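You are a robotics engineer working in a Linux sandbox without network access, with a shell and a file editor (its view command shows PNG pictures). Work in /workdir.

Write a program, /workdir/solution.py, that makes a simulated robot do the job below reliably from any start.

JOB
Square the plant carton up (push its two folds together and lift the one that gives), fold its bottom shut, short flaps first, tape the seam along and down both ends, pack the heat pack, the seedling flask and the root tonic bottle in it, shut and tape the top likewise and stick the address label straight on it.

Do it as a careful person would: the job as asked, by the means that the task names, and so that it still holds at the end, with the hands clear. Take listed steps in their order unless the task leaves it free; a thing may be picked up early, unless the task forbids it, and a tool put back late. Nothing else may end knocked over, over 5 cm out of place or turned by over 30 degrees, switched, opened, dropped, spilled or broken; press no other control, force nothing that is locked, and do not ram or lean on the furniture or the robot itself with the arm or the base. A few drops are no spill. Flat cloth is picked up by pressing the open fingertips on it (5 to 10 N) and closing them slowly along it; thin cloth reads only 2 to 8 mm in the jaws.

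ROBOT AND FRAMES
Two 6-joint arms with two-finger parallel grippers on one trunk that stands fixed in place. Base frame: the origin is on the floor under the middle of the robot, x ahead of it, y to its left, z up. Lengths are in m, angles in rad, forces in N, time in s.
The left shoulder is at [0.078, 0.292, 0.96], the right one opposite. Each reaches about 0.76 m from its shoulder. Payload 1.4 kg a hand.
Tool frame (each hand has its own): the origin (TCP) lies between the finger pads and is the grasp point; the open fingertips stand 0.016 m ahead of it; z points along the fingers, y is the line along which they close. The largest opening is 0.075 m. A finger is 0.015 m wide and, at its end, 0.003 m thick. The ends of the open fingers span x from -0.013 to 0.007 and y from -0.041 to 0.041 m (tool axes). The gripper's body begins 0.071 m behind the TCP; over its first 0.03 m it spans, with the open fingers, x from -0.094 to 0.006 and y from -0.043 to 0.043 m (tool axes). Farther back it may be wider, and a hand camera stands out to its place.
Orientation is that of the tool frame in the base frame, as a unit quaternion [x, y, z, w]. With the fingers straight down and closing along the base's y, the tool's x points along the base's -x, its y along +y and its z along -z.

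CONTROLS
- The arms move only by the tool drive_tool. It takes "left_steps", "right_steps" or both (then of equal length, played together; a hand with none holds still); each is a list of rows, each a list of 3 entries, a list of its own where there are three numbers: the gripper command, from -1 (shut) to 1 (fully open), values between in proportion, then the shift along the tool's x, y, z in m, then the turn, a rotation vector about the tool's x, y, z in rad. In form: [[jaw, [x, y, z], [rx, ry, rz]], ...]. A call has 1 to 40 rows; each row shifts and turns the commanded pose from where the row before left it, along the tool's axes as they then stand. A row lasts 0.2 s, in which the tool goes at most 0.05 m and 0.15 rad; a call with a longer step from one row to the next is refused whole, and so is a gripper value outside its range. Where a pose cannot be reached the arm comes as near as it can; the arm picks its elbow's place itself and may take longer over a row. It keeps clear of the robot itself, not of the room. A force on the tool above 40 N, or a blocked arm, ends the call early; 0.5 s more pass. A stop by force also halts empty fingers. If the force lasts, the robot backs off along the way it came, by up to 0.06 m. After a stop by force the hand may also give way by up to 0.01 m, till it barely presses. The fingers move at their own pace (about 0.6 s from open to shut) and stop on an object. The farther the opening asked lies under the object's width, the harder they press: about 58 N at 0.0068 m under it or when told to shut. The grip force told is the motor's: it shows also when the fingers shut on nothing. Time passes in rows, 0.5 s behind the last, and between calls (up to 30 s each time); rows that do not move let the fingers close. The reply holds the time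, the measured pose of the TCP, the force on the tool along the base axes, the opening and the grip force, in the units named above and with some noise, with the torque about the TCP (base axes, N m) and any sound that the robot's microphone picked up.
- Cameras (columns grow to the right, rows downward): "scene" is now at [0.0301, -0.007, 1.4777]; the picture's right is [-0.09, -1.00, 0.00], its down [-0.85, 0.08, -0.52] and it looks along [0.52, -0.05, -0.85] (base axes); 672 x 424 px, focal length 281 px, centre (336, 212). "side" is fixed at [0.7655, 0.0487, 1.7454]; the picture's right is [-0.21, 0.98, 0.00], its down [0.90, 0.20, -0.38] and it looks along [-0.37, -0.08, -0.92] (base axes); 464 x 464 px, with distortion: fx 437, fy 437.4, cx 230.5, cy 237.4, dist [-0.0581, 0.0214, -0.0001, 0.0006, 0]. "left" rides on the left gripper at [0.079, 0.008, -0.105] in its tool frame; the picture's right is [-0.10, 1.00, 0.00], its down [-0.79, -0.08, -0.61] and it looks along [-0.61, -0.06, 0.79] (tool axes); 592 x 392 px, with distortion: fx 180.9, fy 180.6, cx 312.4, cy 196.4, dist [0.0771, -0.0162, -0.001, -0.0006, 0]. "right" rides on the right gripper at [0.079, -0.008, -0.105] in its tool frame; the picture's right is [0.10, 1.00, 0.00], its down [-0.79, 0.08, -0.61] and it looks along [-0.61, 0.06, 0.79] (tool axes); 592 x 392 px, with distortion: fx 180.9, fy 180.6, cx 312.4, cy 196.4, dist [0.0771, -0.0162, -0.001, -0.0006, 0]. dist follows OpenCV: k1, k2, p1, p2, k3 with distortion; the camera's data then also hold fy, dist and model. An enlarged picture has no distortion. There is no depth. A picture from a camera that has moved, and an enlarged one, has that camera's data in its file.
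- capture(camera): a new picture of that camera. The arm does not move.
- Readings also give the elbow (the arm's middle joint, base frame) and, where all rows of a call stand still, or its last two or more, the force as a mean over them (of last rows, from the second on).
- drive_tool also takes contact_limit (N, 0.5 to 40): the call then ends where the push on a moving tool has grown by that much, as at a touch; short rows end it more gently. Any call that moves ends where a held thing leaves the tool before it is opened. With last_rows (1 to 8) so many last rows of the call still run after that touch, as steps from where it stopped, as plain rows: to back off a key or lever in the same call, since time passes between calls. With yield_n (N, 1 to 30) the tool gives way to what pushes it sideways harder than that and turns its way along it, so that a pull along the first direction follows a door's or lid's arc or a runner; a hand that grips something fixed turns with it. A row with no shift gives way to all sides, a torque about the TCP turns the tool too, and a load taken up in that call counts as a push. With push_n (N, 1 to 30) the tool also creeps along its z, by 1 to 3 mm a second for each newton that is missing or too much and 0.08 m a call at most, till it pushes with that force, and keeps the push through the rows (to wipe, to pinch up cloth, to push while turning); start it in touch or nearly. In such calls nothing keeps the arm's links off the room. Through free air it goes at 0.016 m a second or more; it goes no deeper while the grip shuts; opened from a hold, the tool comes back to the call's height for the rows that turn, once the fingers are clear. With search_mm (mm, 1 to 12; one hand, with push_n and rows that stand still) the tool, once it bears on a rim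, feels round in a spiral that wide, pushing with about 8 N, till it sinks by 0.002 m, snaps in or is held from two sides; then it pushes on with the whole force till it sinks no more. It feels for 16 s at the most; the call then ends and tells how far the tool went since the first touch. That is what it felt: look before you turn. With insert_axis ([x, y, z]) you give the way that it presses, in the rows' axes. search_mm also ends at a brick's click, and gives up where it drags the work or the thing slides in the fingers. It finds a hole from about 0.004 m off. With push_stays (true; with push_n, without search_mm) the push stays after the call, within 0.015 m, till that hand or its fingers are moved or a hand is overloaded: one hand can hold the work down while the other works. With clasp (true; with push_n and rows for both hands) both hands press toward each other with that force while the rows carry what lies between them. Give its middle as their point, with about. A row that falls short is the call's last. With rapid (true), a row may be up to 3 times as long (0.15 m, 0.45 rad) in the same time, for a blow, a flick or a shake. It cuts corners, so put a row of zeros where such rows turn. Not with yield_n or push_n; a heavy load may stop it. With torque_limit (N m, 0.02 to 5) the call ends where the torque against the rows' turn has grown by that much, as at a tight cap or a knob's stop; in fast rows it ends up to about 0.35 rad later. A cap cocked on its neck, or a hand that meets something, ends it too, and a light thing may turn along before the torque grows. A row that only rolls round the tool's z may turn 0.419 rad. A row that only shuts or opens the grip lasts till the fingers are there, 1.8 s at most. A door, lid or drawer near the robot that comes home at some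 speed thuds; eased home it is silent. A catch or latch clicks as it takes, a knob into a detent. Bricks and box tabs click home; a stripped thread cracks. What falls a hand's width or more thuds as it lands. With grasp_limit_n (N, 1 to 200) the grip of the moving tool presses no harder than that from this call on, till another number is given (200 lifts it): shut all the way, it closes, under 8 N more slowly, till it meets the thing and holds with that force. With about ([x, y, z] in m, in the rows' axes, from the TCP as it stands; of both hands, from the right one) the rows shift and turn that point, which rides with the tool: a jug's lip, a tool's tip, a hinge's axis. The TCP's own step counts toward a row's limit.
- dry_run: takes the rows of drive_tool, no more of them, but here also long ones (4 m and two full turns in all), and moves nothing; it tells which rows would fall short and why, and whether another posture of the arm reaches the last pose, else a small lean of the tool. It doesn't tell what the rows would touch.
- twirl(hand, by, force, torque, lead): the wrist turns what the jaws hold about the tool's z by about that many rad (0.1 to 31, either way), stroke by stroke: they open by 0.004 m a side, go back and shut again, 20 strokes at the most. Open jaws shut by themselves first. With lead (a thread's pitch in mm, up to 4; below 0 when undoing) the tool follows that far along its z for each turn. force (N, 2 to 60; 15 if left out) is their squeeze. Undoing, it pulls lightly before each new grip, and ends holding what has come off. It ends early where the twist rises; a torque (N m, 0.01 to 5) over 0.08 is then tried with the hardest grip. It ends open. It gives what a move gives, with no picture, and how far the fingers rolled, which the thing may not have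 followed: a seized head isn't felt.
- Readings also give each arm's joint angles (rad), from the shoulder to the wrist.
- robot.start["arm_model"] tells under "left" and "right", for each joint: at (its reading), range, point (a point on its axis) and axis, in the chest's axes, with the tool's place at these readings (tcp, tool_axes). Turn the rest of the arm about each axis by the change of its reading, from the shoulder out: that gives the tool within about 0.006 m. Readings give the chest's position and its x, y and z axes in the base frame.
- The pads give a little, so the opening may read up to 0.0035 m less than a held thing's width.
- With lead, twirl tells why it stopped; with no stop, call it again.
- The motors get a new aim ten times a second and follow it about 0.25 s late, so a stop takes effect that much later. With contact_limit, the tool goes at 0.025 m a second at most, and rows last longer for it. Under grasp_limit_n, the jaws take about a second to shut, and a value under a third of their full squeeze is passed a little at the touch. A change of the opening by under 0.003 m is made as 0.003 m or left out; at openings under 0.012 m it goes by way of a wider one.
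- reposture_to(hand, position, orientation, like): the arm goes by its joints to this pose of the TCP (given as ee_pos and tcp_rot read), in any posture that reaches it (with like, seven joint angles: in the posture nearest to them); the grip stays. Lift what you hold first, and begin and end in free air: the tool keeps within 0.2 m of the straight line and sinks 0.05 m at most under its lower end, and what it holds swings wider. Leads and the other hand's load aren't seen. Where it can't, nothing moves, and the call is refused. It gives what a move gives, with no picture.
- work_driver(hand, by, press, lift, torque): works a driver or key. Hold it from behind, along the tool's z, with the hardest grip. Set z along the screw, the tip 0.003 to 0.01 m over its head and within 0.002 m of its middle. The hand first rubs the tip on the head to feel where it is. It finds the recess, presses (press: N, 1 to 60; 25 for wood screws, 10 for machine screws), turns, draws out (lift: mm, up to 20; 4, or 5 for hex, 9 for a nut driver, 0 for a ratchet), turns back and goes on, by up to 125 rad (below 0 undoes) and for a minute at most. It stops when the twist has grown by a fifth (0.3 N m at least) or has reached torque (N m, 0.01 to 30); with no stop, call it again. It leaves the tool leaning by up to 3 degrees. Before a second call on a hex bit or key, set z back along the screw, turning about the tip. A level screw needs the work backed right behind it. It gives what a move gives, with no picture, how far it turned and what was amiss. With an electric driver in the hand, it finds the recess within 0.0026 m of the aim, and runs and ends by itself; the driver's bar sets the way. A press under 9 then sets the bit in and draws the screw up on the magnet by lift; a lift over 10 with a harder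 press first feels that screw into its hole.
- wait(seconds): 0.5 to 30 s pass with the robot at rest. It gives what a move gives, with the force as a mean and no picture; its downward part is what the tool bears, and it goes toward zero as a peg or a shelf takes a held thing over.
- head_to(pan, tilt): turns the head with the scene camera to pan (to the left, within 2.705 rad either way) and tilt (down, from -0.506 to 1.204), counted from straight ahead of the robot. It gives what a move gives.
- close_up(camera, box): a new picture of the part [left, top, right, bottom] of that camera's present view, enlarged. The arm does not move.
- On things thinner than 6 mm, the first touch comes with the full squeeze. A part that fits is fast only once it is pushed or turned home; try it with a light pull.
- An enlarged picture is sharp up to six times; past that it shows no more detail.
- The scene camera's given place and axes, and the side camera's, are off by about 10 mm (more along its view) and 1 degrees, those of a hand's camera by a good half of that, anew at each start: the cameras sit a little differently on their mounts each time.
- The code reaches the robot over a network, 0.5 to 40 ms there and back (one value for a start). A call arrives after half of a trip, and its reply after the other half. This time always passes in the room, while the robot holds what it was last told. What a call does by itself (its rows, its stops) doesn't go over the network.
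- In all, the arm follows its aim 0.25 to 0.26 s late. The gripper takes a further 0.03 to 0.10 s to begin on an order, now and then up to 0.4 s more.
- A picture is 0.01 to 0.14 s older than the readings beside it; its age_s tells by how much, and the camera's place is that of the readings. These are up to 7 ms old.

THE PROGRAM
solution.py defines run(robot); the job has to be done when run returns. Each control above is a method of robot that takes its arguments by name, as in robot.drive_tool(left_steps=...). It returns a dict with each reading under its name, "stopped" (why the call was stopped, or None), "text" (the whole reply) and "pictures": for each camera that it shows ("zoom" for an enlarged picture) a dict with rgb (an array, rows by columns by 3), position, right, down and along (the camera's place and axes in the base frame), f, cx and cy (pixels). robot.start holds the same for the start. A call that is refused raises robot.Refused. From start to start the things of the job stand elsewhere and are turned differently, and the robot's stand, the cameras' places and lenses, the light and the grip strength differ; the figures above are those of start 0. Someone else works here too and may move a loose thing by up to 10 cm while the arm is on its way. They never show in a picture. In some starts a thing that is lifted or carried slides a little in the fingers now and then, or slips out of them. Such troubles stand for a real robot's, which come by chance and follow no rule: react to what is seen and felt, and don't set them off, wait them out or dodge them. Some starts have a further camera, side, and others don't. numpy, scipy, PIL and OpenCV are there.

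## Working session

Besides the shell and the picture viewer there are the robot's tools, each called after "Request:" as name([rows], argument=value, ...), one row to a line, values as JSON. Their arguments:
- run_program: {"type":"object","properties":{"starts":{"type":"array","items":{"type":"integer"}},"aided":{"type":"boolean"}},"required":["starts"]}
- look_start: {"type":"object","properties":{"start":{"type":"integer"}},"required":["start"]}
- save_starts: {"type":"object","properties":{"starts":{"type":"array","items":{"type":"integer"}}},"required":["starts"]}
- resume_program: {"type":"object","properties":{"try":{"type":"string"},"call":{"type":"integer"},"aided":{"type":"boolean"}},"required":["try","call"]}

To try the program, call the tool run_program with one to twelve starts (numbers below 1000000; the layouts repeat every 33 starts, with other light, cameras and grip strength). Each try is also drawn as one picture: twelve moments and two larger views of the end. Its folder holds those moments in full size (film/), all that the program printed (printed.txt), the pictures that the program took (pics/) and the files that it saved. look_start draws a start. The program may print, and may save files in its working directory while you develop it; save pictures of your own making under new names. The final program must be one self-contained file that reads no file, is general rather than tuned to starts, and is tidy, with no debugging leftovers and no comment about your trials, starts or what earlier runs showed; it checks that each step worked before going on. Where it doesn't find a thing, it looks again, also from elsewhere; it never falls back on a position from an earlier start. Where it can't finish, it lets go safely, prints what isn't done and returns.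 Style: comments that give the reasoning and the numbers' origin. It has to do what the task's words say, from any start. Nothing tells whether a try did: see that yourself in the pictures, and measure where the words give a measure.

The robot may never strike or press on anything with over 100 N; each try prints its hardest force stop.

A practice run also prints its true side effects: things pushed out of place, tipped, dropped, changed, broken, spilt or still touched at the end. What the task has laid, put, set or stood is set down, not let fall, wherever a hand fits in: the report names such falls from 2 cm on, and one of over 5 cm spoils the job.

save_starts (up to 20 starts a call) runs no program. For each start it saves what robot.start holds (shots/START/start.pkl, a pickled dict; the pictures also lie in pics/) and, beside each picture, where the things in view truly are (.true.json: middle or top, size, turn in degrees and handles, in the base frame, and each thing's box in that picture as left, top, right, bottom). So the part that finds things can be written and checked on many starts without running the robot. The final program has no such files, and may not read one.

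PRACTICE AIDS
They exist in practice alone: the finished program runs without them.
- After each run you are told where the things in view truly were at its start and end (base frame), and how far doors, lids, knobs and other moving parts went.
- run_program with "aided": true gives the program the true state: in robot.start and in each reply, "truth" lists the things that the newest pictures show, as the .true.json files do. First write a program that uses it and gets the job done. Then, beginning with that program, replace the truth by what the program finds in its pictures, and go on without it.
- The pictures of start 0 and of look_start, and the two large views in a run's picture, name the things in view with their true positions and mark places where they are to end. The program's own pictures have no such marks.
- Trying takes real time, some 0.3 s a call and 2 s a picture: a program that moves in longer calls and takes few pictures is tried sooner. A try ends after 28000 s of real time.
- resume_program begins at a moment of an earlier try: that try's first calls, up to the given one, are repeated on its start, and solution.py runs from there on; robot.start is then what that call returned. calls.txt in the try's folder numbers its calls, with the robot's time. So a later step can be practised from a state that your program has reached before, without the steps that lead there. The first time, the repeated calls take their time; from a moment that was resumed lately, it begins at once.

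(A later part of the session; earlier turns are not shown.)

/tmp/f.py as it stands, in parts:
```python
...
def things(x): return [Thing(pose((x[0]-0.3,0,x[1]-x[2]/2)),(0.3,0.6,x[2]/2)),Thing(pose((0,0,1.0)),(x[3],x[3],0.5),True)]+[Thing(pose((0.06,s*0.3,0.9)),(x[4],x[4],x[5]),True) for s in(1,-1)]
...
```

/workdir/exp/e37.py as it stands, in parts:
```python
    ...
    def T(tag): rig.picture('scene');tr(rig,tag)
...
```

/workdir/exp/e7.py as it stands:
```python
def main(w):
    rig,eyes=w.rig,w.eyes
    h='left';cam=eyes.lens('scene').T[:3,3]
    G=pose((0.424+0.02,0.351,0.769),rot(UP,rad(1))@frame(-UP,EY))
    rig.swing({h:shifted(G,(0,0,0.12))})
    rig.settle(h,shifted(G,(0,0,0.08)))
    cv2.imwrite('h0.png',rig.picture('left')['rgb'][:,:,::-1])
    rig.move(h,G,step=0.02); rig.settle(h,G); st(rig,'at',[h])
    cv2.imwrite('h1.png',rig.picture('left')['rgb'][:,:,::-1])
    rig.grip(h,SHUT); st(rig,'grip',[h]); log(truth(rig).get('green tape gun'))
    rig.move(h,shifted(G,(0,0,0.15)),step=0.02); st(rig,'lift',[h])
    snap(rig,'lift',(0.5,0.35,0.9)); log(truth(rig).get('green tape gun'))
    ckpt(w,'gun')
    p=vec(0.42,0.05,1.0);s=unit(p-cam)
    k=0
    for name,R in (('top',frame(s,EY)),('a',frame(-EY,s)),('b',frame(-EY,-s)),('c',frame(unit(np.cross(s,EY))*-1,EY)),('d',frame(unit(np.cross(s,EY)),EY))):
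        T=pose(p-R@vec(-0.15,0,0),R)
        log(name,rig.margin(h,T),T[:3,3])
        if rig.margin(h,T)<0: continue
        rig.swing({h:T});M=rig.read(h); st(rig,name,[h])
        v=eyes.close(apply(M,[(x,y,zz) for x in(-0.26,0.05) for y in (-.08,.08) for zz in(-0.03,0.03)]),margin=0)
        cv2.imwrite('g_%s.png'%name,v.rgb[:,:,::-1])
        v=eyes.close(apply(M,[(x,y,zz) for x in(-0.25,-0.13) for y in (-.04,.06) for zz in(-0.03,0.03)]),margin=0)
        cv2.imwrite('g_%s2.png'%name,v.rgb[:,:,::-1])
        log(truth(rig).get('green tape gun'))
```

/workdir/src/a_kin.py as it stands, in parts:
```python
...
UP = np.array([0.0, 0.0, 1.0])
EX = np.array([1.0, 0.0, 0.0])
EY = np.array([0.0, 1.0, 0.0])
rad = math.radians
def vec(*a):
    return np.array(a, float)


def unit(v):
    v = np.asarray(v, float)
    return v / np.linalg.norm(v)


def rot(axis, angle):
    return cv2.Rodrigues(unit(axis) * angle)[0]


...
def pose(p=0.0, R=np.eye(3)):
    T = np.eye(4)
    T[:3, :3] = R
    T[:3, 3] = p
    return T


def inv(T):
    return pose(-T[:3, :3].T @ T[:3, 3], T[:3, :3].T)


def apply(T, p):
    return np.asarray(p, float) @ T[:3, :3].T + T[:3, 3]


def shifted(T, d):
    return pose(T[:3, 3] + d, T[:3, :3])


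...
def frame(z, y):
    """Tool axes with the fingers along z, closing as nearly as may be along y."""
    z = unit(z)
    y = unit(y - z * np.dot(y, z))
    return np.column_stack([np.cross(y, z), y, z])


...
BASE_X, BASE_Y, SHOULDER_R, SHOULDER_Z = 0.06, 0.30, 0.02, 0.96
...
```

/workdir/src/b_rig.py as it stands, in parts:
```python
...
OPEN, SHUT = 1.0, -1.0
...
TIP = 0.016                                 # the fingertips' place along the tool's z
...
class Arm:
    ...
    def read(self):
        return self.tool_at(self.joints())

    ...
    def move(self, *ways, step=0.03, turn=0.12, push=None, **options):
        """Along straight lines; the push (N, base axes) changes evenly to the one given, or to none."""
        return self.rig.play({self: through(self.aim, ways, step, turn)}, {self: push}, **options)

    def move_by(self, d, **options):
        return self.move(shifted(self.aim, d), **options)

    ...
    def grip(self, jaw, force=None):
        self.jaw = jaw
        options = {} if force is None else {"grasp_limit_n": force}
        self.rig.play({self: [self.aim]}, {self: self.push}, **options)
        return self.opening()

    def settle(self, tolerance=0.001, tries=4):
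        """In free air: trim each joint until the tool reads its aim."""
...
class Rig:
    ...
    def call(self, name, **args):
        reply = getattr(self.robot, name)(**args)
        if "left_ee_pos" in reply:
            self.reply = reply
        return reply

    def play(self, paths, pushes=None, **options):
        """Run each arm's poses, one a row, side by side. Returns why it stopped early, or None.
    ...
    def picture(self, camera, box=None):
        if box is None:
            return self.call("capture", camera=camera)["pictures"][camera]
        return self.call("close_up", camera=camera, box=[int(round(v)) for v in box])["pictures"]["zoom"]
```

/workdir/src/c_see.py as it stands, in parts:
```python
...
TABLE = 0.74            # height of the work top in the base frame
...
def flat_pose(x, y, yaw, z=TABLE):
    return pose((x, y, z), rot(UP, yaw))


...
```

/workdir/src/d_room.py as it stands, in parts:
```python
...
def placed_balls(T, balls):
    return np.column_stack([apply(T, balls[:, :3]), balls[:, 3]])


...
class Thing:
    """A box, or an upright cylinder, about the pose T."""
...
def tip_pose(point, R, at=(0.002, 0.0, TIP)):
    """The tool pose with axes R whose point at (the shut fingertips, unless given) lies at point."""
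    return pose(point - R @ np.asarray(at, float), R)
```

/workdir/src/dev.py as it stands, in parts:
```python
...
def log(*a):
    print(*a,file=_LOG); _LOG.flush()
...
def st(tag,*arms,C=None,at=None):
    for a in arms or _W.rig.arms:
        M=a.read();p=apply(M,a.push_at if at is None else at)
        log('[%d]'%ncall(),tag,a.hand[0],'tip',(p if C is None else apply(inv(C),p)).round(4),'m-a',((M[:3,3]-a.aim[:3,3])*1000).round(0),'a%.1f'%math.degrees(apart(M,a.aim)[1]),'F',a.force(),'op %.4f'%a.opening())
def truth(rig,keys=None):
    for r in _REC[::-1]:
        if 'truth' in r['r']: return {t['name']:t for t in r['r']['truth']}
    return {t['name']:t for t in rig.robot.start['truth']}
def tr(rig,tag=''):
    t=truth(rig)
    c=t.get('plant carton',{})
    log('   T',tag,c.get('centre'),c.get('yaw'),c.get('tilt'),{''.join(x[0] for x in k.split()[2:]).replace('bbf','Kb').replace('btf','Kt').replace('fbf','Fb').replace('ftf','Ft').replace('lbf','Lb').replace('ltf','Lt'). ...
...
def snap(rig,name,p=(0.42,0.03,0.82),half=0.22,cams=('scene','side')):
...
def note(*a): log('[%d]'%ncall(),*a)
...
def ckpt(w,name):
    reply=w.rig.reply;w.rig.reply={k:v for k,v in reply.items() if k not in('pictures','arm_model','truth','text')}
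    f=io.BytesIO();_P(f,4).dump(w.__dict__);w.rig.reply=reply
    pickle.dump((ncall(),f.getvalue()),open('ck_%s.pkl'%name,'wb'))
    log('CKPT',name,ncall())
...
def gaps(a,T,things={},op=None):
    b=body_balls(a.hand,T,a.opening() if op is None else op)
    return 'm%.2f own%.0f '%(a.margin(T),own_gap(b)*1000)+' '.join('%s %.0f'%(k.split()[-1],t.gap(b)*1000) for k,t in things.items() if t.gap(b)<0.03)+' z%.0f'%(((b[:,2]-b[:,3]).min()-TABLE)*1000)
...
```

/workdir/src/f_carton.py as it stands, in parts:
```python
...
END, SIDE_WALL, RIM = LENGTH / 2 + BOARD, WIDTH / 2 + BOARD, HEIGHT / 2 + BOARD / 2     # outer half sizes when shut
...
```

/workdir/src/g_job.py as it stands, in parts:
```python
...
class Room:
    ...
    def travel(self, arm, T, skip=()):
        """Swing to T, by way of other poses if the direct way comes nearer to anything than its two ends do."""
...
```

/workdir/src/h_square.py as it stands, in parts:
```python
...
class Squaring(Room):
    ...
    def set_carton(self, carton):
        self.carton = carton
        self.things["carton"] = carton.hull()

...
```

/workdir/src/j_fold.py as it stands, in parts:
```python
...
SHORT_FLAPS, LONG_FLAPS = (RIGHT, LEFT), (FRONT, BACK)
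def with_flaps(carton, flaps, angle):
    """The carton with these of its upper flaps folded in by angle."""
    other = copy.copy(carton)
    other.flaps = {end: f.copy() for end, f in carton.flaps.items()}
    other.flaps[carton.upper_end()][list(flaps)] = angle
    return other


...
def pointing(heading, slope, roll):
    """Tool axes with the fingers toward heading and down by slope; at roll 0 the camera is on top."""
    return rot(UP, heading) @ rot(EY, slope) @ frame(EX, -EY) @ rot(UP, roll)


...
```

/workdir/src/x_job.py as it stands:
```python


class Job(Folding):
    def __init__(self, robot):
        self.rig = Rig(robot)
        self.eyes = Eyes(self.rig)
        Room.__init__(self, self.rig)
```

```bash
cd /workdir; cat > src/k_tape.py <<'E'


# --------------------------------------------------------------------- taping
# The gun's frame lies in its handle: x toward the roller, y toward the side of the roll, z along the roll's axis.
# It lays tape toward its -y, and the blade behind the roller bites when the handle is leant far back.

ROLLER, ROLLER_RADIUS = vec(0.236, -0.033, 0), 0.012
ROLL = vec(0.130, 0.027, 0)
GUN_Z = TABLE + 0.029                   # of its frame, as it lies on its side
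GUN_WEIGHT, GUN_MIDDLE = 4.0, vec(0.115, 0.015, 0)
HANDLE_WIDTH = 0.022
# The wrist cannot roll far enough to hold the gun upright in the grip in which it can take it from its place,
# so the gun is laid down crosswise and taken again with the hand turned round.
FIRST_GRIP, WORK_GRIP = pose((0.04, 0, -0.004), frame(-UP, EY)), pose((0.04, 0, -0.004), frame(-UP, -EY))
GUN_BALLS = np.array([(x, 0, 0, 0.017) for x in np.linspace(-0.045, 0.075, 6)] + [(*ROLL, 0.03)]
                     + [(*(ROLL + vec(0.044 * math.cos(a), 0.044 * math.sin(a), z)), 0.011)
                        for a in np.arange(14) * math.pi / 7 for z in (-0.018, 0.018)]
                     + [(x, y, z, 0.012) for x, y in (ROLLER[:2], (0.215, -0.018), (0.19, -0.02), (0.195, 0.005)) for z in (-0.016, 0.016)])


def gun_thing(G):
    return Thing(G @ pose((0.0945, 0.018, 0)), (0.154, 0.063, 0.029))


def seam_frame(carton):
    """At the middle of the shut upper face: x along the seam, away from the robot, z up."""
    s = unit(carton.T[:3, 0] * (1, 1, 0))
    s *= np.sign(s[0] + s[1])
    return pose(carton.T[:3, 3] + RIM * UP, np.column_stack([s, np.cross(UP, s), UP]))


def on_seam(u):
    """In the seam's frame: the point u along the tape's way from the seam's middle, and the outward normal there.

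    The way counts a roller's quarter turn at each edge.
    """
    beyond = max(abs(u) - END, 0.0)
    angle = min(beyond / ROLLER_RADIUS, math.pi / 2)
    return (vec(np.clip(u, -END, END), 0, angle * ROLLER_RADIUS - beyond), vec(np.sign(u) * math.sin(angle), 0, math.cos(angle)))


def gun_pose(u, lean, off=0.0):
    """In the seam's frame: the gun with its roller at u, off the card by off, and its handle leant back by lean."""
    point, normal = on_seam(u)
    R = rot(EY, -lean) @ np.column_stack([-UP, -EX, EY])
    return pose(point + (ROLLER_RADIUS + off) * normal - R @ ROLLER, R)


class Taping(Folding):
    """The left hand works the gun while the right hand holds the flaps down."""

    def take_gun(self, G, grip):
        arm = self.rig.left
        arm.jaw = OPEN
        self.travel(arm, shifted(G @ grip, 0.08 * UP))
        arm.move(shifted(G @ grip, 0.035 * UP))
        arm.settle()
        arm.move(G @ grip, step=0.012)
        arm.settle()
        note("gun", arm.grip(SHUT, 200))
        del self.things["gun"]
        self.held["left"] = placed_balls(inv(grip), GUN_BALLS)
        arm.weight, arm.weight_at, arm.push_at = GUN_WEIGHT, apply(inv(grip), GUN_MIDDLE), apply(inv(grip), ROLLER)
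        arm.move_by(0.12 * UP)

    def lay_gun(self, G, grip):
        arm = self.rig.left
        self.travel(arm, shifted(G @ grip, 0.12 * UP))
        arm.move(shifted(G @ grip, 0.02 * UP))
        arm.settle(0.002)
        arm.move(G @ grip, step=0.005)
        arm.weight = 0.0
        arm.move(arm.aim)
        arm.grip(OPEN)
        self.held["left"] = np.zeros((0, 4))
        self.things["gun"] = gun_thing(G)
        arm.move_by(0.08 * UP)

    def crosswise(self):
        """A place for the gun on the bench beside its own, square to the arm."""
        roll = self.gun_home[:3, 3] + vec(-0.11, 0.16, 0)
        roll[1] = max(roll[1], 0.54)
        R = rot(UP, math.atan2(roll[1] + 0.09 - BASE_Y, roll[0] - 0.09 - BASE_X) - rad(95))
        return pose(roll - R @ ROLL, R)
E
sed -i 's/class Job(Folding)/class Job(Taping)/' src/x_job.py
cat >> src/dev.py <<'E'
def gun_truth(w):
    w.rig.picture('scene');g=truth(w.rig)['green tape gun'];log('   G',g['centre'],g['yaw'],g['tilt'],g.get('handles'))
    return flat_pose(*(vec(*g['handles'][0][:2])+(0.006,0.003)),rad(g['yaw']),GUN_Z)
E
cat > exp/e38.py <<'E'
def main(w):
    rig,eyes=w.rig,w.eyes
    L,R=arms=rig.arms
    M='MOCK' in globals()
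    w.gun_home=flat_pose(0.43,0.354,0,GUN_Z) if M else gun_truth(w)
    w.things['gun']=gun_thing(w.gun_home)
    w.take_gun(w.gun_home,FIRST_GRIP)
    G=w.crosswise();log(G)
    w.lay_gun(G,FIRST_GRIP)
    if not M: G=gun_truth(w)
    w.take_gun(G,WORK_GRIP);snap(rig,'gun',p=(0.4,0.4,0.85),half=0.25)
    S=seam_frame(w.carton)
    w.travel(L,S@gun_pose(-END-0.07,rad(10),0.04)@WORK_GRIP);L.settle();snap(rig,'ready',p=(0.38,0,0.95),half=0.25,cams=('scene','side','left'))
    ckpt(w,'ready')
    def hold(t,h,slope,z): return S@tip_pose(vec(t,0,z),pointing(rad(h),rad(slope),math.pi),vec(0.005,0,TIP))
    R.jaw=OPEN;R.push_at=vec(0.005,0,TIP)
    for t,h,sl in ((0.06,20,45),(0.06,35,45),(0.06,40,35),(0.06,55,30)): log(h,w.gaps(R,hold(t,h,sl,0.0),('carton',)).round(3))
E
./mockrun exp/e38.py 64 long | tail -18; ./mk exp/e38.py 64 long
```

```text
[[ 0.8457  0.5337  0.      0.1957]
 [-0.5337  0.8457  0.      0.5865]
 [ 0.      0.      1.      0.769 ]
 [ 0.      0.      0.      1.    ]]
20 [ 0.106  0.101 -0.007  0.186  0.231  0.191  0.28   0.217  0.225]
35 [0.089 0.099 0.006 0.186 0.235 0.197 0.271 0.196 0.214]
40 [0.121 0.101 0.014 0.176 0.233 0.2   0.269 0.168 0.186]
55 [0.086 0.098 0.028 0.163 0.225 0.209 0.262 0.131 0.149]
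gun 0.0
gun 0.0
WARN take_gun:56 left gun -0.014; take_gun:58 left gun -0.027; take_gun:60 left gun -0.027; lay_gun:77 left gun -0.022 rows 196
resume try runs/064_start17 call 233
```

```bash
cd /workdir; python3 - <<'E'
s=open('exp/e38.py').read()
s=s[:s.index("    S=seam_frame")]+'''    ckpt(w,'gun')
    def T(tag): rig.picture('scene');tr(rig,tag)
    S=seam_frame(w.carton)
    def hold(t,h,slope,z): return S@tip_pose(vec(t,0,z),pointing(rad(h),rad(slope),math.pi),vec(0.005,0,TIP))
    R.jaw=OPEN;R.push_at=vec(0.005,0,TIP)
    w.travel(R,hold(0.06,10,45,0.09));R.move(hold(0.06,10,45,0.06));R.settle();snap(rig,'over',p=(0.45,0,0.95))
    R.move(hold(0.06,10,45,0.042),step=0.006)
    for z,f in ((0.03,7),(0.015,11),(0.0,14)):
        R.move(hold(0.06,10,45,z),step=0.005,push=-f*UP);T(z);st('',R)
    rig.call('wait',seconds=5);T('held');st('',R)
    w.set_carton(with_flaps(w.carton,LONG_FLAPS,rad(90)))
    R.move(hold(0.06,55,30,0),turn=0.06,push=-12*UP);T('swivel');st('',R);snap(rig,'shut',p=(0.45,0,0.95))
    w.travel(L,S@gun_pose(-END-0.07,rad(10),0.03)@WORK_GRIP);L.settle();snap(rig,'ready',p=(0.38,0,0.95),half=0.25,cams=('scene','side'))
    ckpt(w,'ready')
'''
open('exp/e38.py','w').write(s)
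E
./mockrun exp/e38.py 64 long | tail -3; ./mk exp/e38.py 64 long
```

```text
gun 0.0
gun 0.0
WARN take_gun:56 left gun -0.014; take_gun:58 left gun -0.027; take_gun:60 left gun -0.027; lay_gun:77 left gun -0.022 rows 264
resume try runs/064_start17 call 233
```

Request:
resume_program(try="runs/064_start17", call=233, aided=true)

```text
start 17: the program ran to its end; ended at 532 s after 62 calls; force stops 0; side effects: mo carton back bottom is still touched; mo carton front bottom is still touched; mo gun is still touched; picture: runs/065_start17/film.png
truly, at the start (base frame, m): plant carton middle [0.467, 0.049, 0.742], turned -86.0 degrees; heat pack middle [0.593, 0.217, 0.751], turned 60.0 degrees; plant carton inside top [0.418, 0.046, 0.818], turned -86.0 degrees; seedling flask middle [0.442, 0.234, 0.779], turned 173.0 degrees; root tonic bottle middle [0.711, 0.214, 0.781], turned 143.0 degrees; address label middle [0.585, -0.263, 0.815], turned -128.0 degrees; plant carton back bottom flap middle [0.383, -0.106, 0.751], turned to 0.0 degrees (shut 90.0, open 0.0); plant carton front bottom flap middle [0.374, 0.044, 0.742], turned to 0.0 degrees (shut 90.0, open 0.0); plant carton left bottom flap middle [0.375, 0.079, 0.748], turned to 0.0 degrees (shut 90.0, open 0.0); plant carton back wall middle [0.477, -0.1, 0.751], turned to 178.0 degrees (shut 90.0, open 0.0); plant carton left wall middle [0.465, 0.085, 0.748], turned to 2.0 degrees (shut 90.0, open 0.0); plant carton back top flap middle [0.57, -0.094, 0.751], turned to 0.0 degrees (shut 90.0, open 0.0); plant carton front top flap middle [0.561, 0.055, 0.742], turned to 0.0 degrees (shut 90.0, open 0.0); plant carton left top flap middle [0.555, 0.09, 0.748], turned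 to 0.0 degrees (shut 90.0, open 0.0); green tape gun middle [0.517, 0.37, 0.769], turned 1.0 degrees
truly, at the end (base frame, m): plant carton middle [0.405, 0.067, 0.871], turned -150.0 degrees; heat pack middle [0.593, 0.226, 0.751], turned 62.0 degrees; plant carton inside top [0.443, 0.0, 0.921], turned -150.0 degrees; seedling flask middle [0.442, 0.234, 0.779], turned 173.0 degrees; root tonic bottle middle [0.711, 0.214, 0.781], turned 143.0 degrees; address label middle [0.585, -0.263, 0.815], turned -128.0 degrees; plant carton left bottom flap middle [0.506, 0.036, 0.921], turned to 93.9 degrees (shut 90.0, open 0.0); plant carton back bottom flap middle [0.46, -0.035, 0.927], turned to 90.4 degrees (shut 90.0, open 0.0); plant carton front bottom flap middle [0.424, 0.033, 0.927], turned to 90.5 degrees (shut 90.0, open 0.0); green tape gun middle [0.239, -0.115, 1.007], turned 25.0 degrees; plant carton left wall middle [0.539, 0.055, 0.871], turned to 88.7 degrees (shut 90.0, open 0.0); plant carton back wall middle [0.479, -0.068, 0.871], turned to 91.3 degrees (shut 90.0, open 0.0); plant carton right bottom flap middle [0.379, -0.038, 0.922], turned to 91.8 degrees (shut 90.0, open 0.0); plant carton right wall middle [0.345, -0.057, 0.871], turned to 88.7 degrees (shut 90.0, open 0.0); plant carton back top flap middle [0.479, -0.068, 0.778], turned to 0.6 degrees (shut 90.0, open 0.0); plant carton front top flap middle [0.406, 0.066, 0.778], turned to 1.5 degrees (shut 90.0, open 0.0)
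truly, parts that move: plant carton back bottom flap turns from 90 (shut) to 0 (open) degrees: 0 at the start, -1.1 to 90.4 on the way, 90.4 at the end; plant carton front bottom flap turns from 90 (shut) to 0 (open) degrees: 0 at the start, -0.2 to 90.5 on the way, 90.5 at the end; plant carton left bottom flap turns from 90 (shut) to 0 (open) degrees: 0 at the start, 0 to 93.9 on the way, 93.9 at the end; plant carton back wall turns from 90 (shut) to 0 (open) degrees: 178 at the start, 90.9 to 178 on the way, 91.3 at the end; plant carton left wall turns from 90 (shut) to 0 (open) degrees: 2 at the start, 2 to 89.1 on the way, 88.7 at the end; plant carton back top flap turns from 90 (shut) to 0 (open) degrees: 0 at the start, 0 to 1.3 on the way, 0.6 at the end; plant carton front top flap turns from 90 (shut) to 0 (open) degrees: 0 at the start, 0 to 1.5 on the way, 1.5 at the end; plant carton left top flap turns from 90 (shut) to 0 (open) degrees: 0 at the start, 0 to 0 on the way, 0 at the end
```

```bash
cd /workdir; R=$(./last); cut -c1-190 $R/log.txt; ./mont 2 700 $R/s_*.png
```

```text
   G [0.517, 0.37, 0.769] 1.0 0 [[0.424, 0.351, 0.769]]
[246] gun 0.0218
[[ 0.8457  0.5337  0.      0.1957]
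 [-0.5337  0.8457  0.      0.5865]
 [ 0.      0.      1.      0.769 ]
 [ 0.      0.      0.      1.    ]]
   G [0.29, 0.543, 0.769] -32.0 0 [[0.202, 0.579, 0.769]]
[263] gun 0.0218
CKPT gun 266
   T 0.03 [0.405, 0.066, 0.871] -150.0 90 {'Kb': 57.2, 'bw': 91.3, 'Fb': 57.7, 'Ft': 1.3, 'Lb': 93.9, 'Lt': 0.0, 'lw': 88.7, 'Rb': 91.8, 'rw': 88.7}
[277]  r tip [0.4997 0.0298 0.9536] m-a [-4.  0. -5.] a1.0 F [-5.  -3.4  5.3] op 0.0751
   T 0.015 [0.405, 0.067, 0.871] -150.0 90 {'Kb': 69.5, 'Kt': 0.6, 'bw': 91.3, 'Fb': 72.0, 'Lb': 93.9, 'Lt': 0.0, 'lw': 88.7, 'Rb': 91.8, 'rw': 88.7}
[279]  r tip [0.5036 0.0297 0.9404] m-a [ 0.  0. -3.] a0.5 F [ 0.7  0.6 12.9] op 0.0751
   T 0.0 [0.405, 0.067, 0.871] -150.0 90 {'Kb': 84.0, 'Kt': 0.6, 'bw': 91.3, 'Fb': 85.5, 'Lb': 93.9, 'Lt': 0.0, 'lw': 88.7, 'Rb': 91.8, 'rw': 88.7}
[281]  r tip [0.5068 0.0327 0.9288] m-a [3. 3. 0.] a1.8 F [ 1.9  1.6 14.9] op 0.0751
   T held [0.405, 0.067, 0.871] -150.0 90 {'Kb': 86.2, 'Kt': 0.6, 'bw': 91.3, 'Fb': 87.5, 'Lb': 93.9, 'Lt': 0.0, 'lw': 88.7, 'Rb': 91.8, 'rw': 88.7}
[283]  r tip [0.5067 0.0318 0.9271] m-a [ 3.  2. -1.] a1.5 F [-0.2 -0.2 13. ] op 0.0751
   T swivel [0.405, 0.067, 0.871] -150.0 90 {'Kb': 90.4, 'Kt': 0.6, 'bw': 91.3, 'Fb': 90.5, 'Lb': 93.9, 'Lt': 0.0, 'lw': 88.7, 'Rb': 91.8, 'rw': 88.7}
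[285]  r tip [0.5042 0.0329 0.9255] m-a [ 1.  3. -3.] a0.6 F [-8.4  0.1  9.4] op 0.0751
CKPT ready 295
```

View /tmp/a.png

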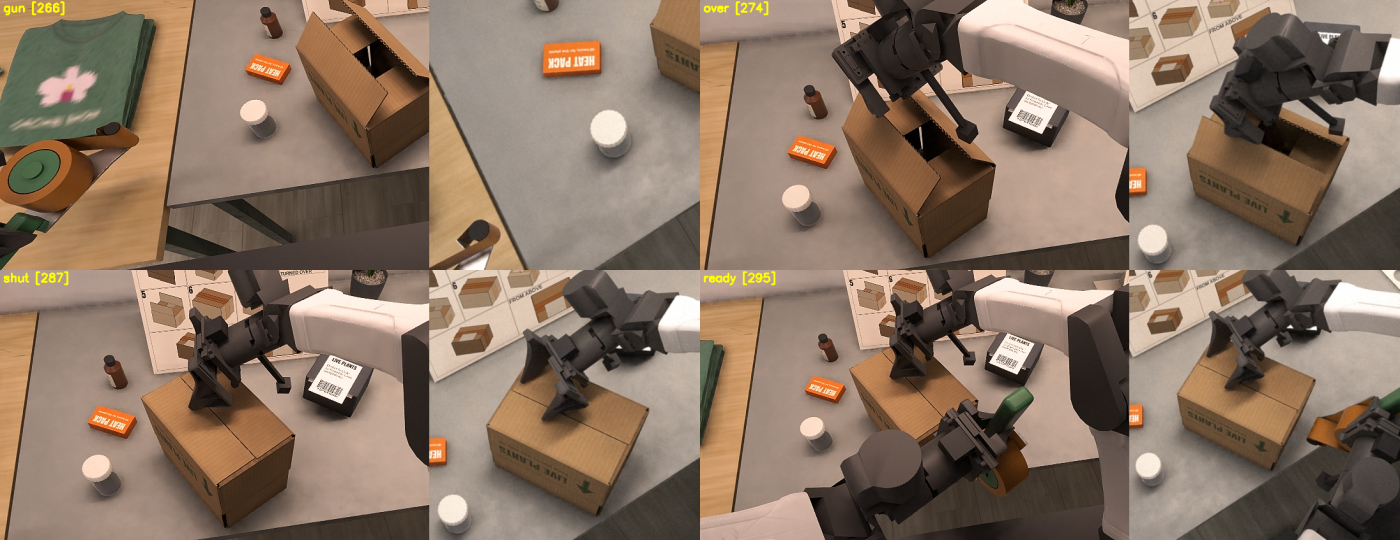

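```bash
cd /workdir
cat > exp/e39.py <<'E'
def main(w):
    rig,eyes=w.rig,w.eyes
    L,R=arms=rig.arms
    S=seam_frame(w.carton)
    def T(tag):
        rig.picture('scene');tr(rig,tag);st(tag,L,C=S)
        if 'MOCK' not in globals(): log('     ',[ (k,{a:b for a,b in v.items() if a!='box'}) for k,v in truth(rig).items() if 'tape' in k and 'gun' not in k],[l for l in rig.reply['text'].split('\n') if 'sound' in l.lower()])
    def roll(us,lean,f):
        ns=[S[:3,:3]@on_seam(u)[1] for u in us]
        return rig.play({L:[S@gun_pose(u,rad(lean))@WORK_GRIP for u in us],R:[R.aim]*len(us)},{L:[-f*n for n in ns],R:[-12*UP+0.7*f*n*(1,1,0) for n in ns]})
    u0=-END-0.07
    L.move(S@gun_pose(u0,rad(10),0.0)@WORK_GRIP,step=0.006);T('touch')
    roll([u0]*3,10,5);T('press');snap(rig,'press',p=apply(S,(-0.11,0,-0.03)),half=0.1)
    roll(np.linspace(u0,-END-0.02,8),10,5);T('up');snap(rig,'up',p=apply(S,(-0.11,0,-0.03)),half=0.1)
    roll(np.linspace(-END-0.02,-END+0.005,8),10,5);T('edge')
    roll(np.linspace(-END+0.005,-0.07,6),10,8);T('top');snap(rig,'top',p=apply(S,(-0.11,0,-0.03)),half=0.1)
    ckpt(w,'top')
    L.move_by(0.03*UP,step=0.006);T('lift');snap(rig,'lift',p=apply(S,(-0.11,0,-0.03)),half=0.1)
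E
./mockrun exp/e39.py 65 ready | tail -3; ./mk exp/e39.py 65 ready
```

```text
WARN  rows 53
resume try runs/065_start17 call 295
```

Request:
resume_program(try="runs/065_start17", call=295, aided=true)

```text
start 17: the program ran to its end; ended at 543 s after 20 calls; force stops 0; side effects: mo carton back bottom is still touched; mo carton front bottom is still touched; mo gun is still touched; picture: runs/066_start17/film.png
truly, at the start (base frame, m): plant carton middle [0.467, 0.049, 0.742], turned -86.0 degrees; heat pack middle [0.593, 0.217, 0.751], turned 60.0 degrees; plant carton inside top [0.418, 0.046, 0.818], turned -86.0 degrees; seedling flask middle [0.442, 0.234, 0.779], turned 173.0 degrees; root tonic bottle middle [0.711, 0.214, 0.781], turned 143.0 degrees; address label middle [0.585, -0.263, 0.815], turned -128.0 degrees; plant carton back bottom flap middle [0.383, -0.106, 0.751], turned to 0.0 degrees (shut 90.0, open 0.0); plant carton front bottom flap middle [0.374, 0.044, 0.742], turned to 0.0 degrees (shut 90.0, open 0.0); plant carton left bottom flap middle [0.375, 0.079, 0.748], turned to 0.0 degrees (shut 90.0, open 0.0); plant carton back wall middle [0.477, -0.1, 0.751], turned to 178.0 degrees (shut 90.0, open 0.0); plant carton left wall middle [0.465, 0.085, 0.748], turned to 2.0 degrees (shut 90.0, open 0.0); plant carton back top flap middle [0.57, -0.094, 0.751], turned to 0.0 degrees (shut 90.0, open 0.0); plant carton front top flap middle [0.561, 0.055, 0.742], turned to 0.0 degrees (shut 90.0, open 0.0); plant carton left top flap middle [0.555, 0.09, 0.748], turned to 0.0 degrees (shut 90.0, open 0.0); green tape gun middle [0.517, 0.37, 0.769], turned 1.0 degrees
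truly, at the end (base frame, m): plant carton middle [0.412, 0.077, 0.871], turned -154.0 degrees; heat pack middle [0.593, 0.226, 0.751], turned 62.0 degrees; plant carton inside top [0.446, 0.009, 0.921], turned -154.0 degrees; seedling flask middle [0.442, 0.234, 0.779], turned 173.0 degrees; root tonic bottle middle [0.711, 0.214, 0.781], turned 143.0 degrees; address label middle [0.585, -0.263, 0.815], turned -128.0 degrees; plant carton left bottom flap middle [0.51, 0.041, 0.921], turned to 93.9 degrees (shut 90.0, open 0.0); plant carton back bottom flap middle [0.46, -0.028, 0.927], turned to 90.4 degrees (shut 90.0, open 0.0); plant carton front bottom flap middle [0.429, 0.043, 0.927], turned to 90.3 degrees (shut 90.0, open 0.0); green tape gun middle [0.303, -0.077, 1.089], turned 36.0 degrees; plant carton left wall middle [0.545, 0.057, 0.871], turned to 88.5 degrees (shut 90.0, open 0.0); plant carton back wall middle [0.477, -0.062, 0.871], turned to 91.5 degrees (shut 90.0, open 0.0); plant carton right bottom flap middle [0.379, -0.026, 0.922], turned to 91.9 degrees (shut 90.0, open 0.0); plant carton right wall middle [0.345, -0.042, 0.871], turned to 88.5 degrees (shut 90.0, open 0.0); plant carton back top flap middle [0.477, -0.062, 0.778], turned to 0.6 degrees (shut 90.0, open 0.0); plant carton front top flap middle [0.413, 0.077, 0.778], turned to 1.4 degrees (shut 90.0, open 0.0)
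truly, parts that move: plant carton back bottom flap turns from 90 (shut) to 0 (open) degrees: 0 at the start, 0 to 90.4 on the way, 90.4 at the end; plant carton front bottom flap turns from 90 (shut) to 0 (open) degrees: 0 at the start, 0 to 90.5 on the way, 90.3 at the end; plant carton left bottom flap turns from 90 (shut) to 0 (open) degrees: 0 at the start, 0 to 93.9 on the way, 93.9 at the end; plant carton back wall turns from 90 (shut) to 0 (open) degrees: 178 at the start, 91.2 to 178 on the way, 91.5 at the end; plant carton left wall turns from 90 (shut) to 0 (open) degrees: 2 at the start, 2 to 88.8 on the way, 88.5 at the end; plant carton back top flap turns from 90 (shut) to 0 (open) degrees: 0 at the start, 0 to 1.3 on the way, 0.6 at the end; plant carton front top flap turns from 90 (shut) to 0 (open) degrees: 0 at the start, 0 to 1.5 on the way, 1.4 at the end; plant carton left top flap turns from 90 (shut) to 0 (open) degrees: 0 at the start, 0 to 0 on the way, 0 at the end
```

```bash
cd /workdir; R=$(./last); cut -c1-190 $R/log.txt; ./mont 2 700 $R/s_*.png
```

```text
   T touch [0.405, 0.067, 0.871] -150.0 90 {'Kb': 90.4, 'Kt': 0.6, 'bw': 91.3, 'Fb': 90.5, 'Ft': 1.5, 'Lb': 93.9, 'lw': 88.7, 'Rb': 91.8, 'rw': 88.7}
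[297] touch l tip [-0.1252  0.     -0.0543] m-a [ 1. -1. -3.] a0.5 F [ 0.8 -5.3 -5.6] op 0.0218
      [] []
   T press [0.406, 0.067, 0.871] -150.0 90 {'Kb': 90.4, 'Kt': 0.6, 'bw': 91.3, 'Fb': 89.7, 'Ft': 1.5, 'Lb': 93.9, 'lw': 88.7, 'Rb': 91.8, 'rw': 88.7}
[299] press l tip [-0.1173  0.002  -0.052 ] m-a [ 6.  3. -2.] a1.2 F [-1.1 -6.3 -4.4] op 0.0218
      [] []
   T up [0.406, 0.067, 0.872] -150.0 90 {'Kb': 90.4, 'Kt': 0.6, 'bw': 91.3, 'Fb': 89.7, 'Ft': 1.5, 'Lb': 93.9, 'lw': 88.7, 'Rb': 91.8, 'rw': 88.7}
[303] up l tip [-0.1169  0.0044 -0.0089] m-a [ 6.  3. -9.] a1.5 F [ -3.9  -3.5 -10.6] op 0.0218
      [] []
   T edge [0.406, 0.067, 0.871] -150.0 90 {'Kb': 90.4, 'Kt': 0.6, 'bw': 91.4, 'Fb': 90.2, 'Ft': 1.5, 'Lb': 93.9, 'lw': 88.6, 'Rb': 91.8, 'rw': 88.6}
[307] edge l tip [-0.12    0.0341 -0.037 ] m-a [ -7.   4. -49.] a8.9 F [-2.1  1.8 -2.7] op 0.0218
      [] []
   T top [0.411, 0.075, 0.871] -153.0 90 {'Kb': 90.4, 'Kt': 0.6, 'bw': 91.5, 'Fb': 90.2, 'Ft': 1.4, 'Lb': 93.9, 'lw': 88.5, 'Rb': 91.8, 'rw': 88.5}
[309] top l tip [-0.1119  0.0546 -0.0679] m-a [-20.   0. -79.] a16.2 F [-2.  -2.7 -2.8] op 0.0218
      [] []
CKPT top 311
   T lift [0.412, 0.077, 0.871] -154.0 90 {'Kb': 90.4, 'Kt': 0.6, 'bw': 91.5, 'Fb': 90.3, 'Ft': 1.4, 'Lb': 93.9, 'lw': 88.5, 'Rb': 91.9, 'rw': 88.5}
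[313] lift l tip [-0.0835  0.0059  0.0255] m-a [ -6.  -3. -14.] a3.6 F [ 2.2 -4.2 -3.5] op 0.0218
      [] []
```

View /tmp/a.png

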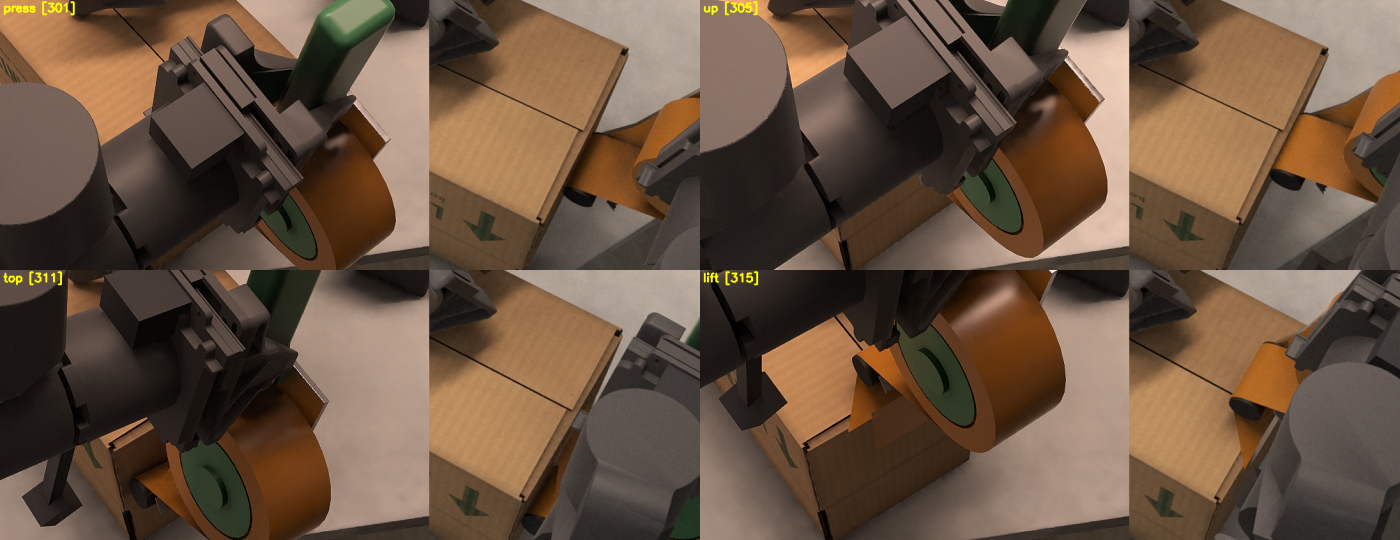

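```bash
cd /workdir; wc -l src/*.py; cat exp/e39.py; cat src/k_tape.py
```

```text
  142 src/a_kin.py
  193 src/b_rig.py
  208 src/c_see.py
   88 src/d_room.py
  104 src/dev.py
  173 src/e_cal.py
  157 src/f_carton.py
  115 src/g_job.py
  280 src/h_square.py
   99 src/i_turn.py
  119 src/j_fold.py
   84 src/k_tape.py
    7 src/x_job.py
 1769 total
def main(w):
    rig,eyes=w.rig,w.eyes
    L,R=arms=rig.arms
    S=seam_frame(w.carton)
    def T(tag):
        rig.picture('scene');tr(rig,tag);st(tag,L,C=S)
        if 'MOCK' not in globals(): log('     ',[ (k,{a:b for a,b in v.items() if a!='box'}) for k,v in truth(rig).items() if 'tape' in k and 'gun' not in k],[l for l in rig.reply['text'].split('\n') if 'sound' in l.lower()])
    def roll(us,lean,f):
        ns=[S[:3,:3]@on_seam(u)[1] for u in us]
        return rig.play({L:[S@gun_pose(u,rad(lean))@WORK_GRIP for u in us],R:[R.aim]*len(us)},{L:[-f*n for n in ns],R:[-12*UP+0.7*f*n*(1,1,0) for n in ns]})
    u0=-END-0.07
    L.move(S@gun_pose(u0,rad(10),0.0)@WORK_GRIP,step=0.006);T('touch')
    roll([u0]*3,10,5);T('press');snap(rig,'press',p=apply(S,(-0.11,0,-0.03)),half=0.1)
    roll(np.linspace(u0,-END-0.02,8),10,5);T('up');snap(rig,'up',p=apply(S,(-0.11,0,-0.03)),half=0.1)
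    roll(np.linspace(-END-0.02,-END+0.005,8),10,5);T('edge')
    roll(np.linspace(-END+0.005,-0.07,6),10,8);T('top');snap(rig,'top',p=apply(S,(-0.11,0,-0.03)),half=0.1)
    ckpt(w,'top')
    L.move_by(0.03*UP,step=0.006);T('lift');snap(rig,'lift',p=apply(S,(-0.11,0,-0.03)),half=0.1)


# --------------------------------------------------------------------- taping
# The gun's frame lies in its handle: x toward the roller, y toward the side of the roll, z along the roll's axis.
# It lays tape toward its -y, and the blade behind the roller bites when the handle is leant far back.

ROLLER, ROLLER_RADIUS = vec(0.236, -0.033, 0), 0.012
ROLL = vec(0.130, 0.027, 0)
GUN_Z = TABLE + 0.029                   # of its frame, as it lies on its side
GUN_WEIGHT, GUN_MIDDLE = 4.0, vec(0.115, 0.015, 0)
HANDLE_WIDTH = 0.022
# The wrist cannot roll far enough to hold the gun upright in the grip in which it can take it from its place,
# so the gun is laid down crosswise and taken again with the hand turned round.
FIRST_GRIP, WORK_GRIP = pose((0.04, 0, -0.004), frame(-UP, EY)), pose((0.04, 0, -0.004), frame(-UP, -EY))
GUN_BALLS = np.array([(x, 0, 0, 0.017) for x in np.linspace(-0.045, 0.075, 6)] + [(*ROLL, 0.03)]
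                     + [(*(ROLL + vec(0.044 * math.cos(a), 0.044 * math.sin(a), z)), 0.011)
                        for a in np.arange(14) * math.pi / 7 for z in (-0.018, 0.018)]
                     + [(x, y, z, 0.012) for x, y in (ROLLER[:2], (0.215, -0.018), (0.19, -0.02), (0.195, 0.005)) for z in (-0.016, 0.016)])


def gun_thing(G):
    return Thing(G @ pose((0.0945, 0.018, 0)), (0.154, 0.063, 0.029))


def seam_frame(carton):
    """At the middle of the shut upper face: x along the seam, away from the robot, z up."""
    s = unit(carton.T[:3, 0] * (1, 1, 0))
    s *= np.sign(s[0] + s[1])
    return pose(carton.T[:3, 3] + RIM * UP, np.column_stack([s, np.cross(UP, s), UP]))


def on_seam(u):
    """In the seam's frame: the point u along the tape's way from the seam's middle, and the outward normal there.

    The way counts a roller's quarter turn at each edge.
    """
    beyond = max(abs(u) - END, 0.0)
    angle = min(beyond / ROLLER_RADIUS, math.pi / 2)
    return (vec(np.clip(u, -END, END), 0, angle * ROLLER_RADIUS - beyond), vec(np.sign(u) * math.sin(angle), 0, math.cos(angle)))


def gun_pose(u, lean, off=0.0):
    """In the seam's frame: the gun with its roller at u, off the card by off, and its handle leant back by lean."""
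    point, normal = on_seam(u)
    R = rot(EY, -lean) @ np.column_stack([-UP, -EX, EY])
    return pose(point + (ROLLER_RADIUS + off) * normal - R @ ROLLER, R)


class Taping(Folding):
    """The left hand works the gun while the right hand holds the flaps down."""

    def take_gun(self, G, grip):
        arm = self.rig.left
        arm.jaw = OPEN
        self.travel(arm, shifted(G @ grip, 0.08 * UP))
        arm.move(shifted(G @ grip, 0.035 * UP))
        arm.settle()
        arm.move(G @ grip, step=0.012)
        arm.settle()
        note("gun", arm.grip(SHUT, 200))
        del self.things["gun"]
        self.held["left"] = placed_balls(inv(grip), GUN_BALLS)
        arm.weight, arm.weight_at, arm.push_at = GUN_WEIGHT, apply(inv(grip), GUN_MIDDLE), apply(inv(grip), ROLLER)
        arm.move_by(0.12 * UP)

    def lay_gun(self, G, grip):
        arm = self.rig.left
        self.travel(arm, shifted(G @ grip, 0.12 * UP))
        arm.move(shifted(G @ grip, 0.02 * UP))
        arm.settle(0.002)
        arm.move(G @ grip, step=0.005)
        arm.weight = 0.0
        arm.move(arm.aim)
        arm.grip(OPEN)
        self.held["left"] = np.zeros((0, 4))
        self.things["gun"] = gun_thing(G)
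        arm.move_by(0.08 * UP)

    def crosswise(self):
        """A place for the gun on the bench beside its own, square to the arm."""
        roll = self.gun_home[:3, 3] + vec(-0.11, 0.16, 0)
        roll[1] = max(roll[1], 0.54)
        R = rot(UP, math.atan2(roll[1] + 0.09 - BASE_Y, roll[0] - 0.09 - BASE_X) - rad(95))
        return pose(roll - R @ ROLL, R)
```

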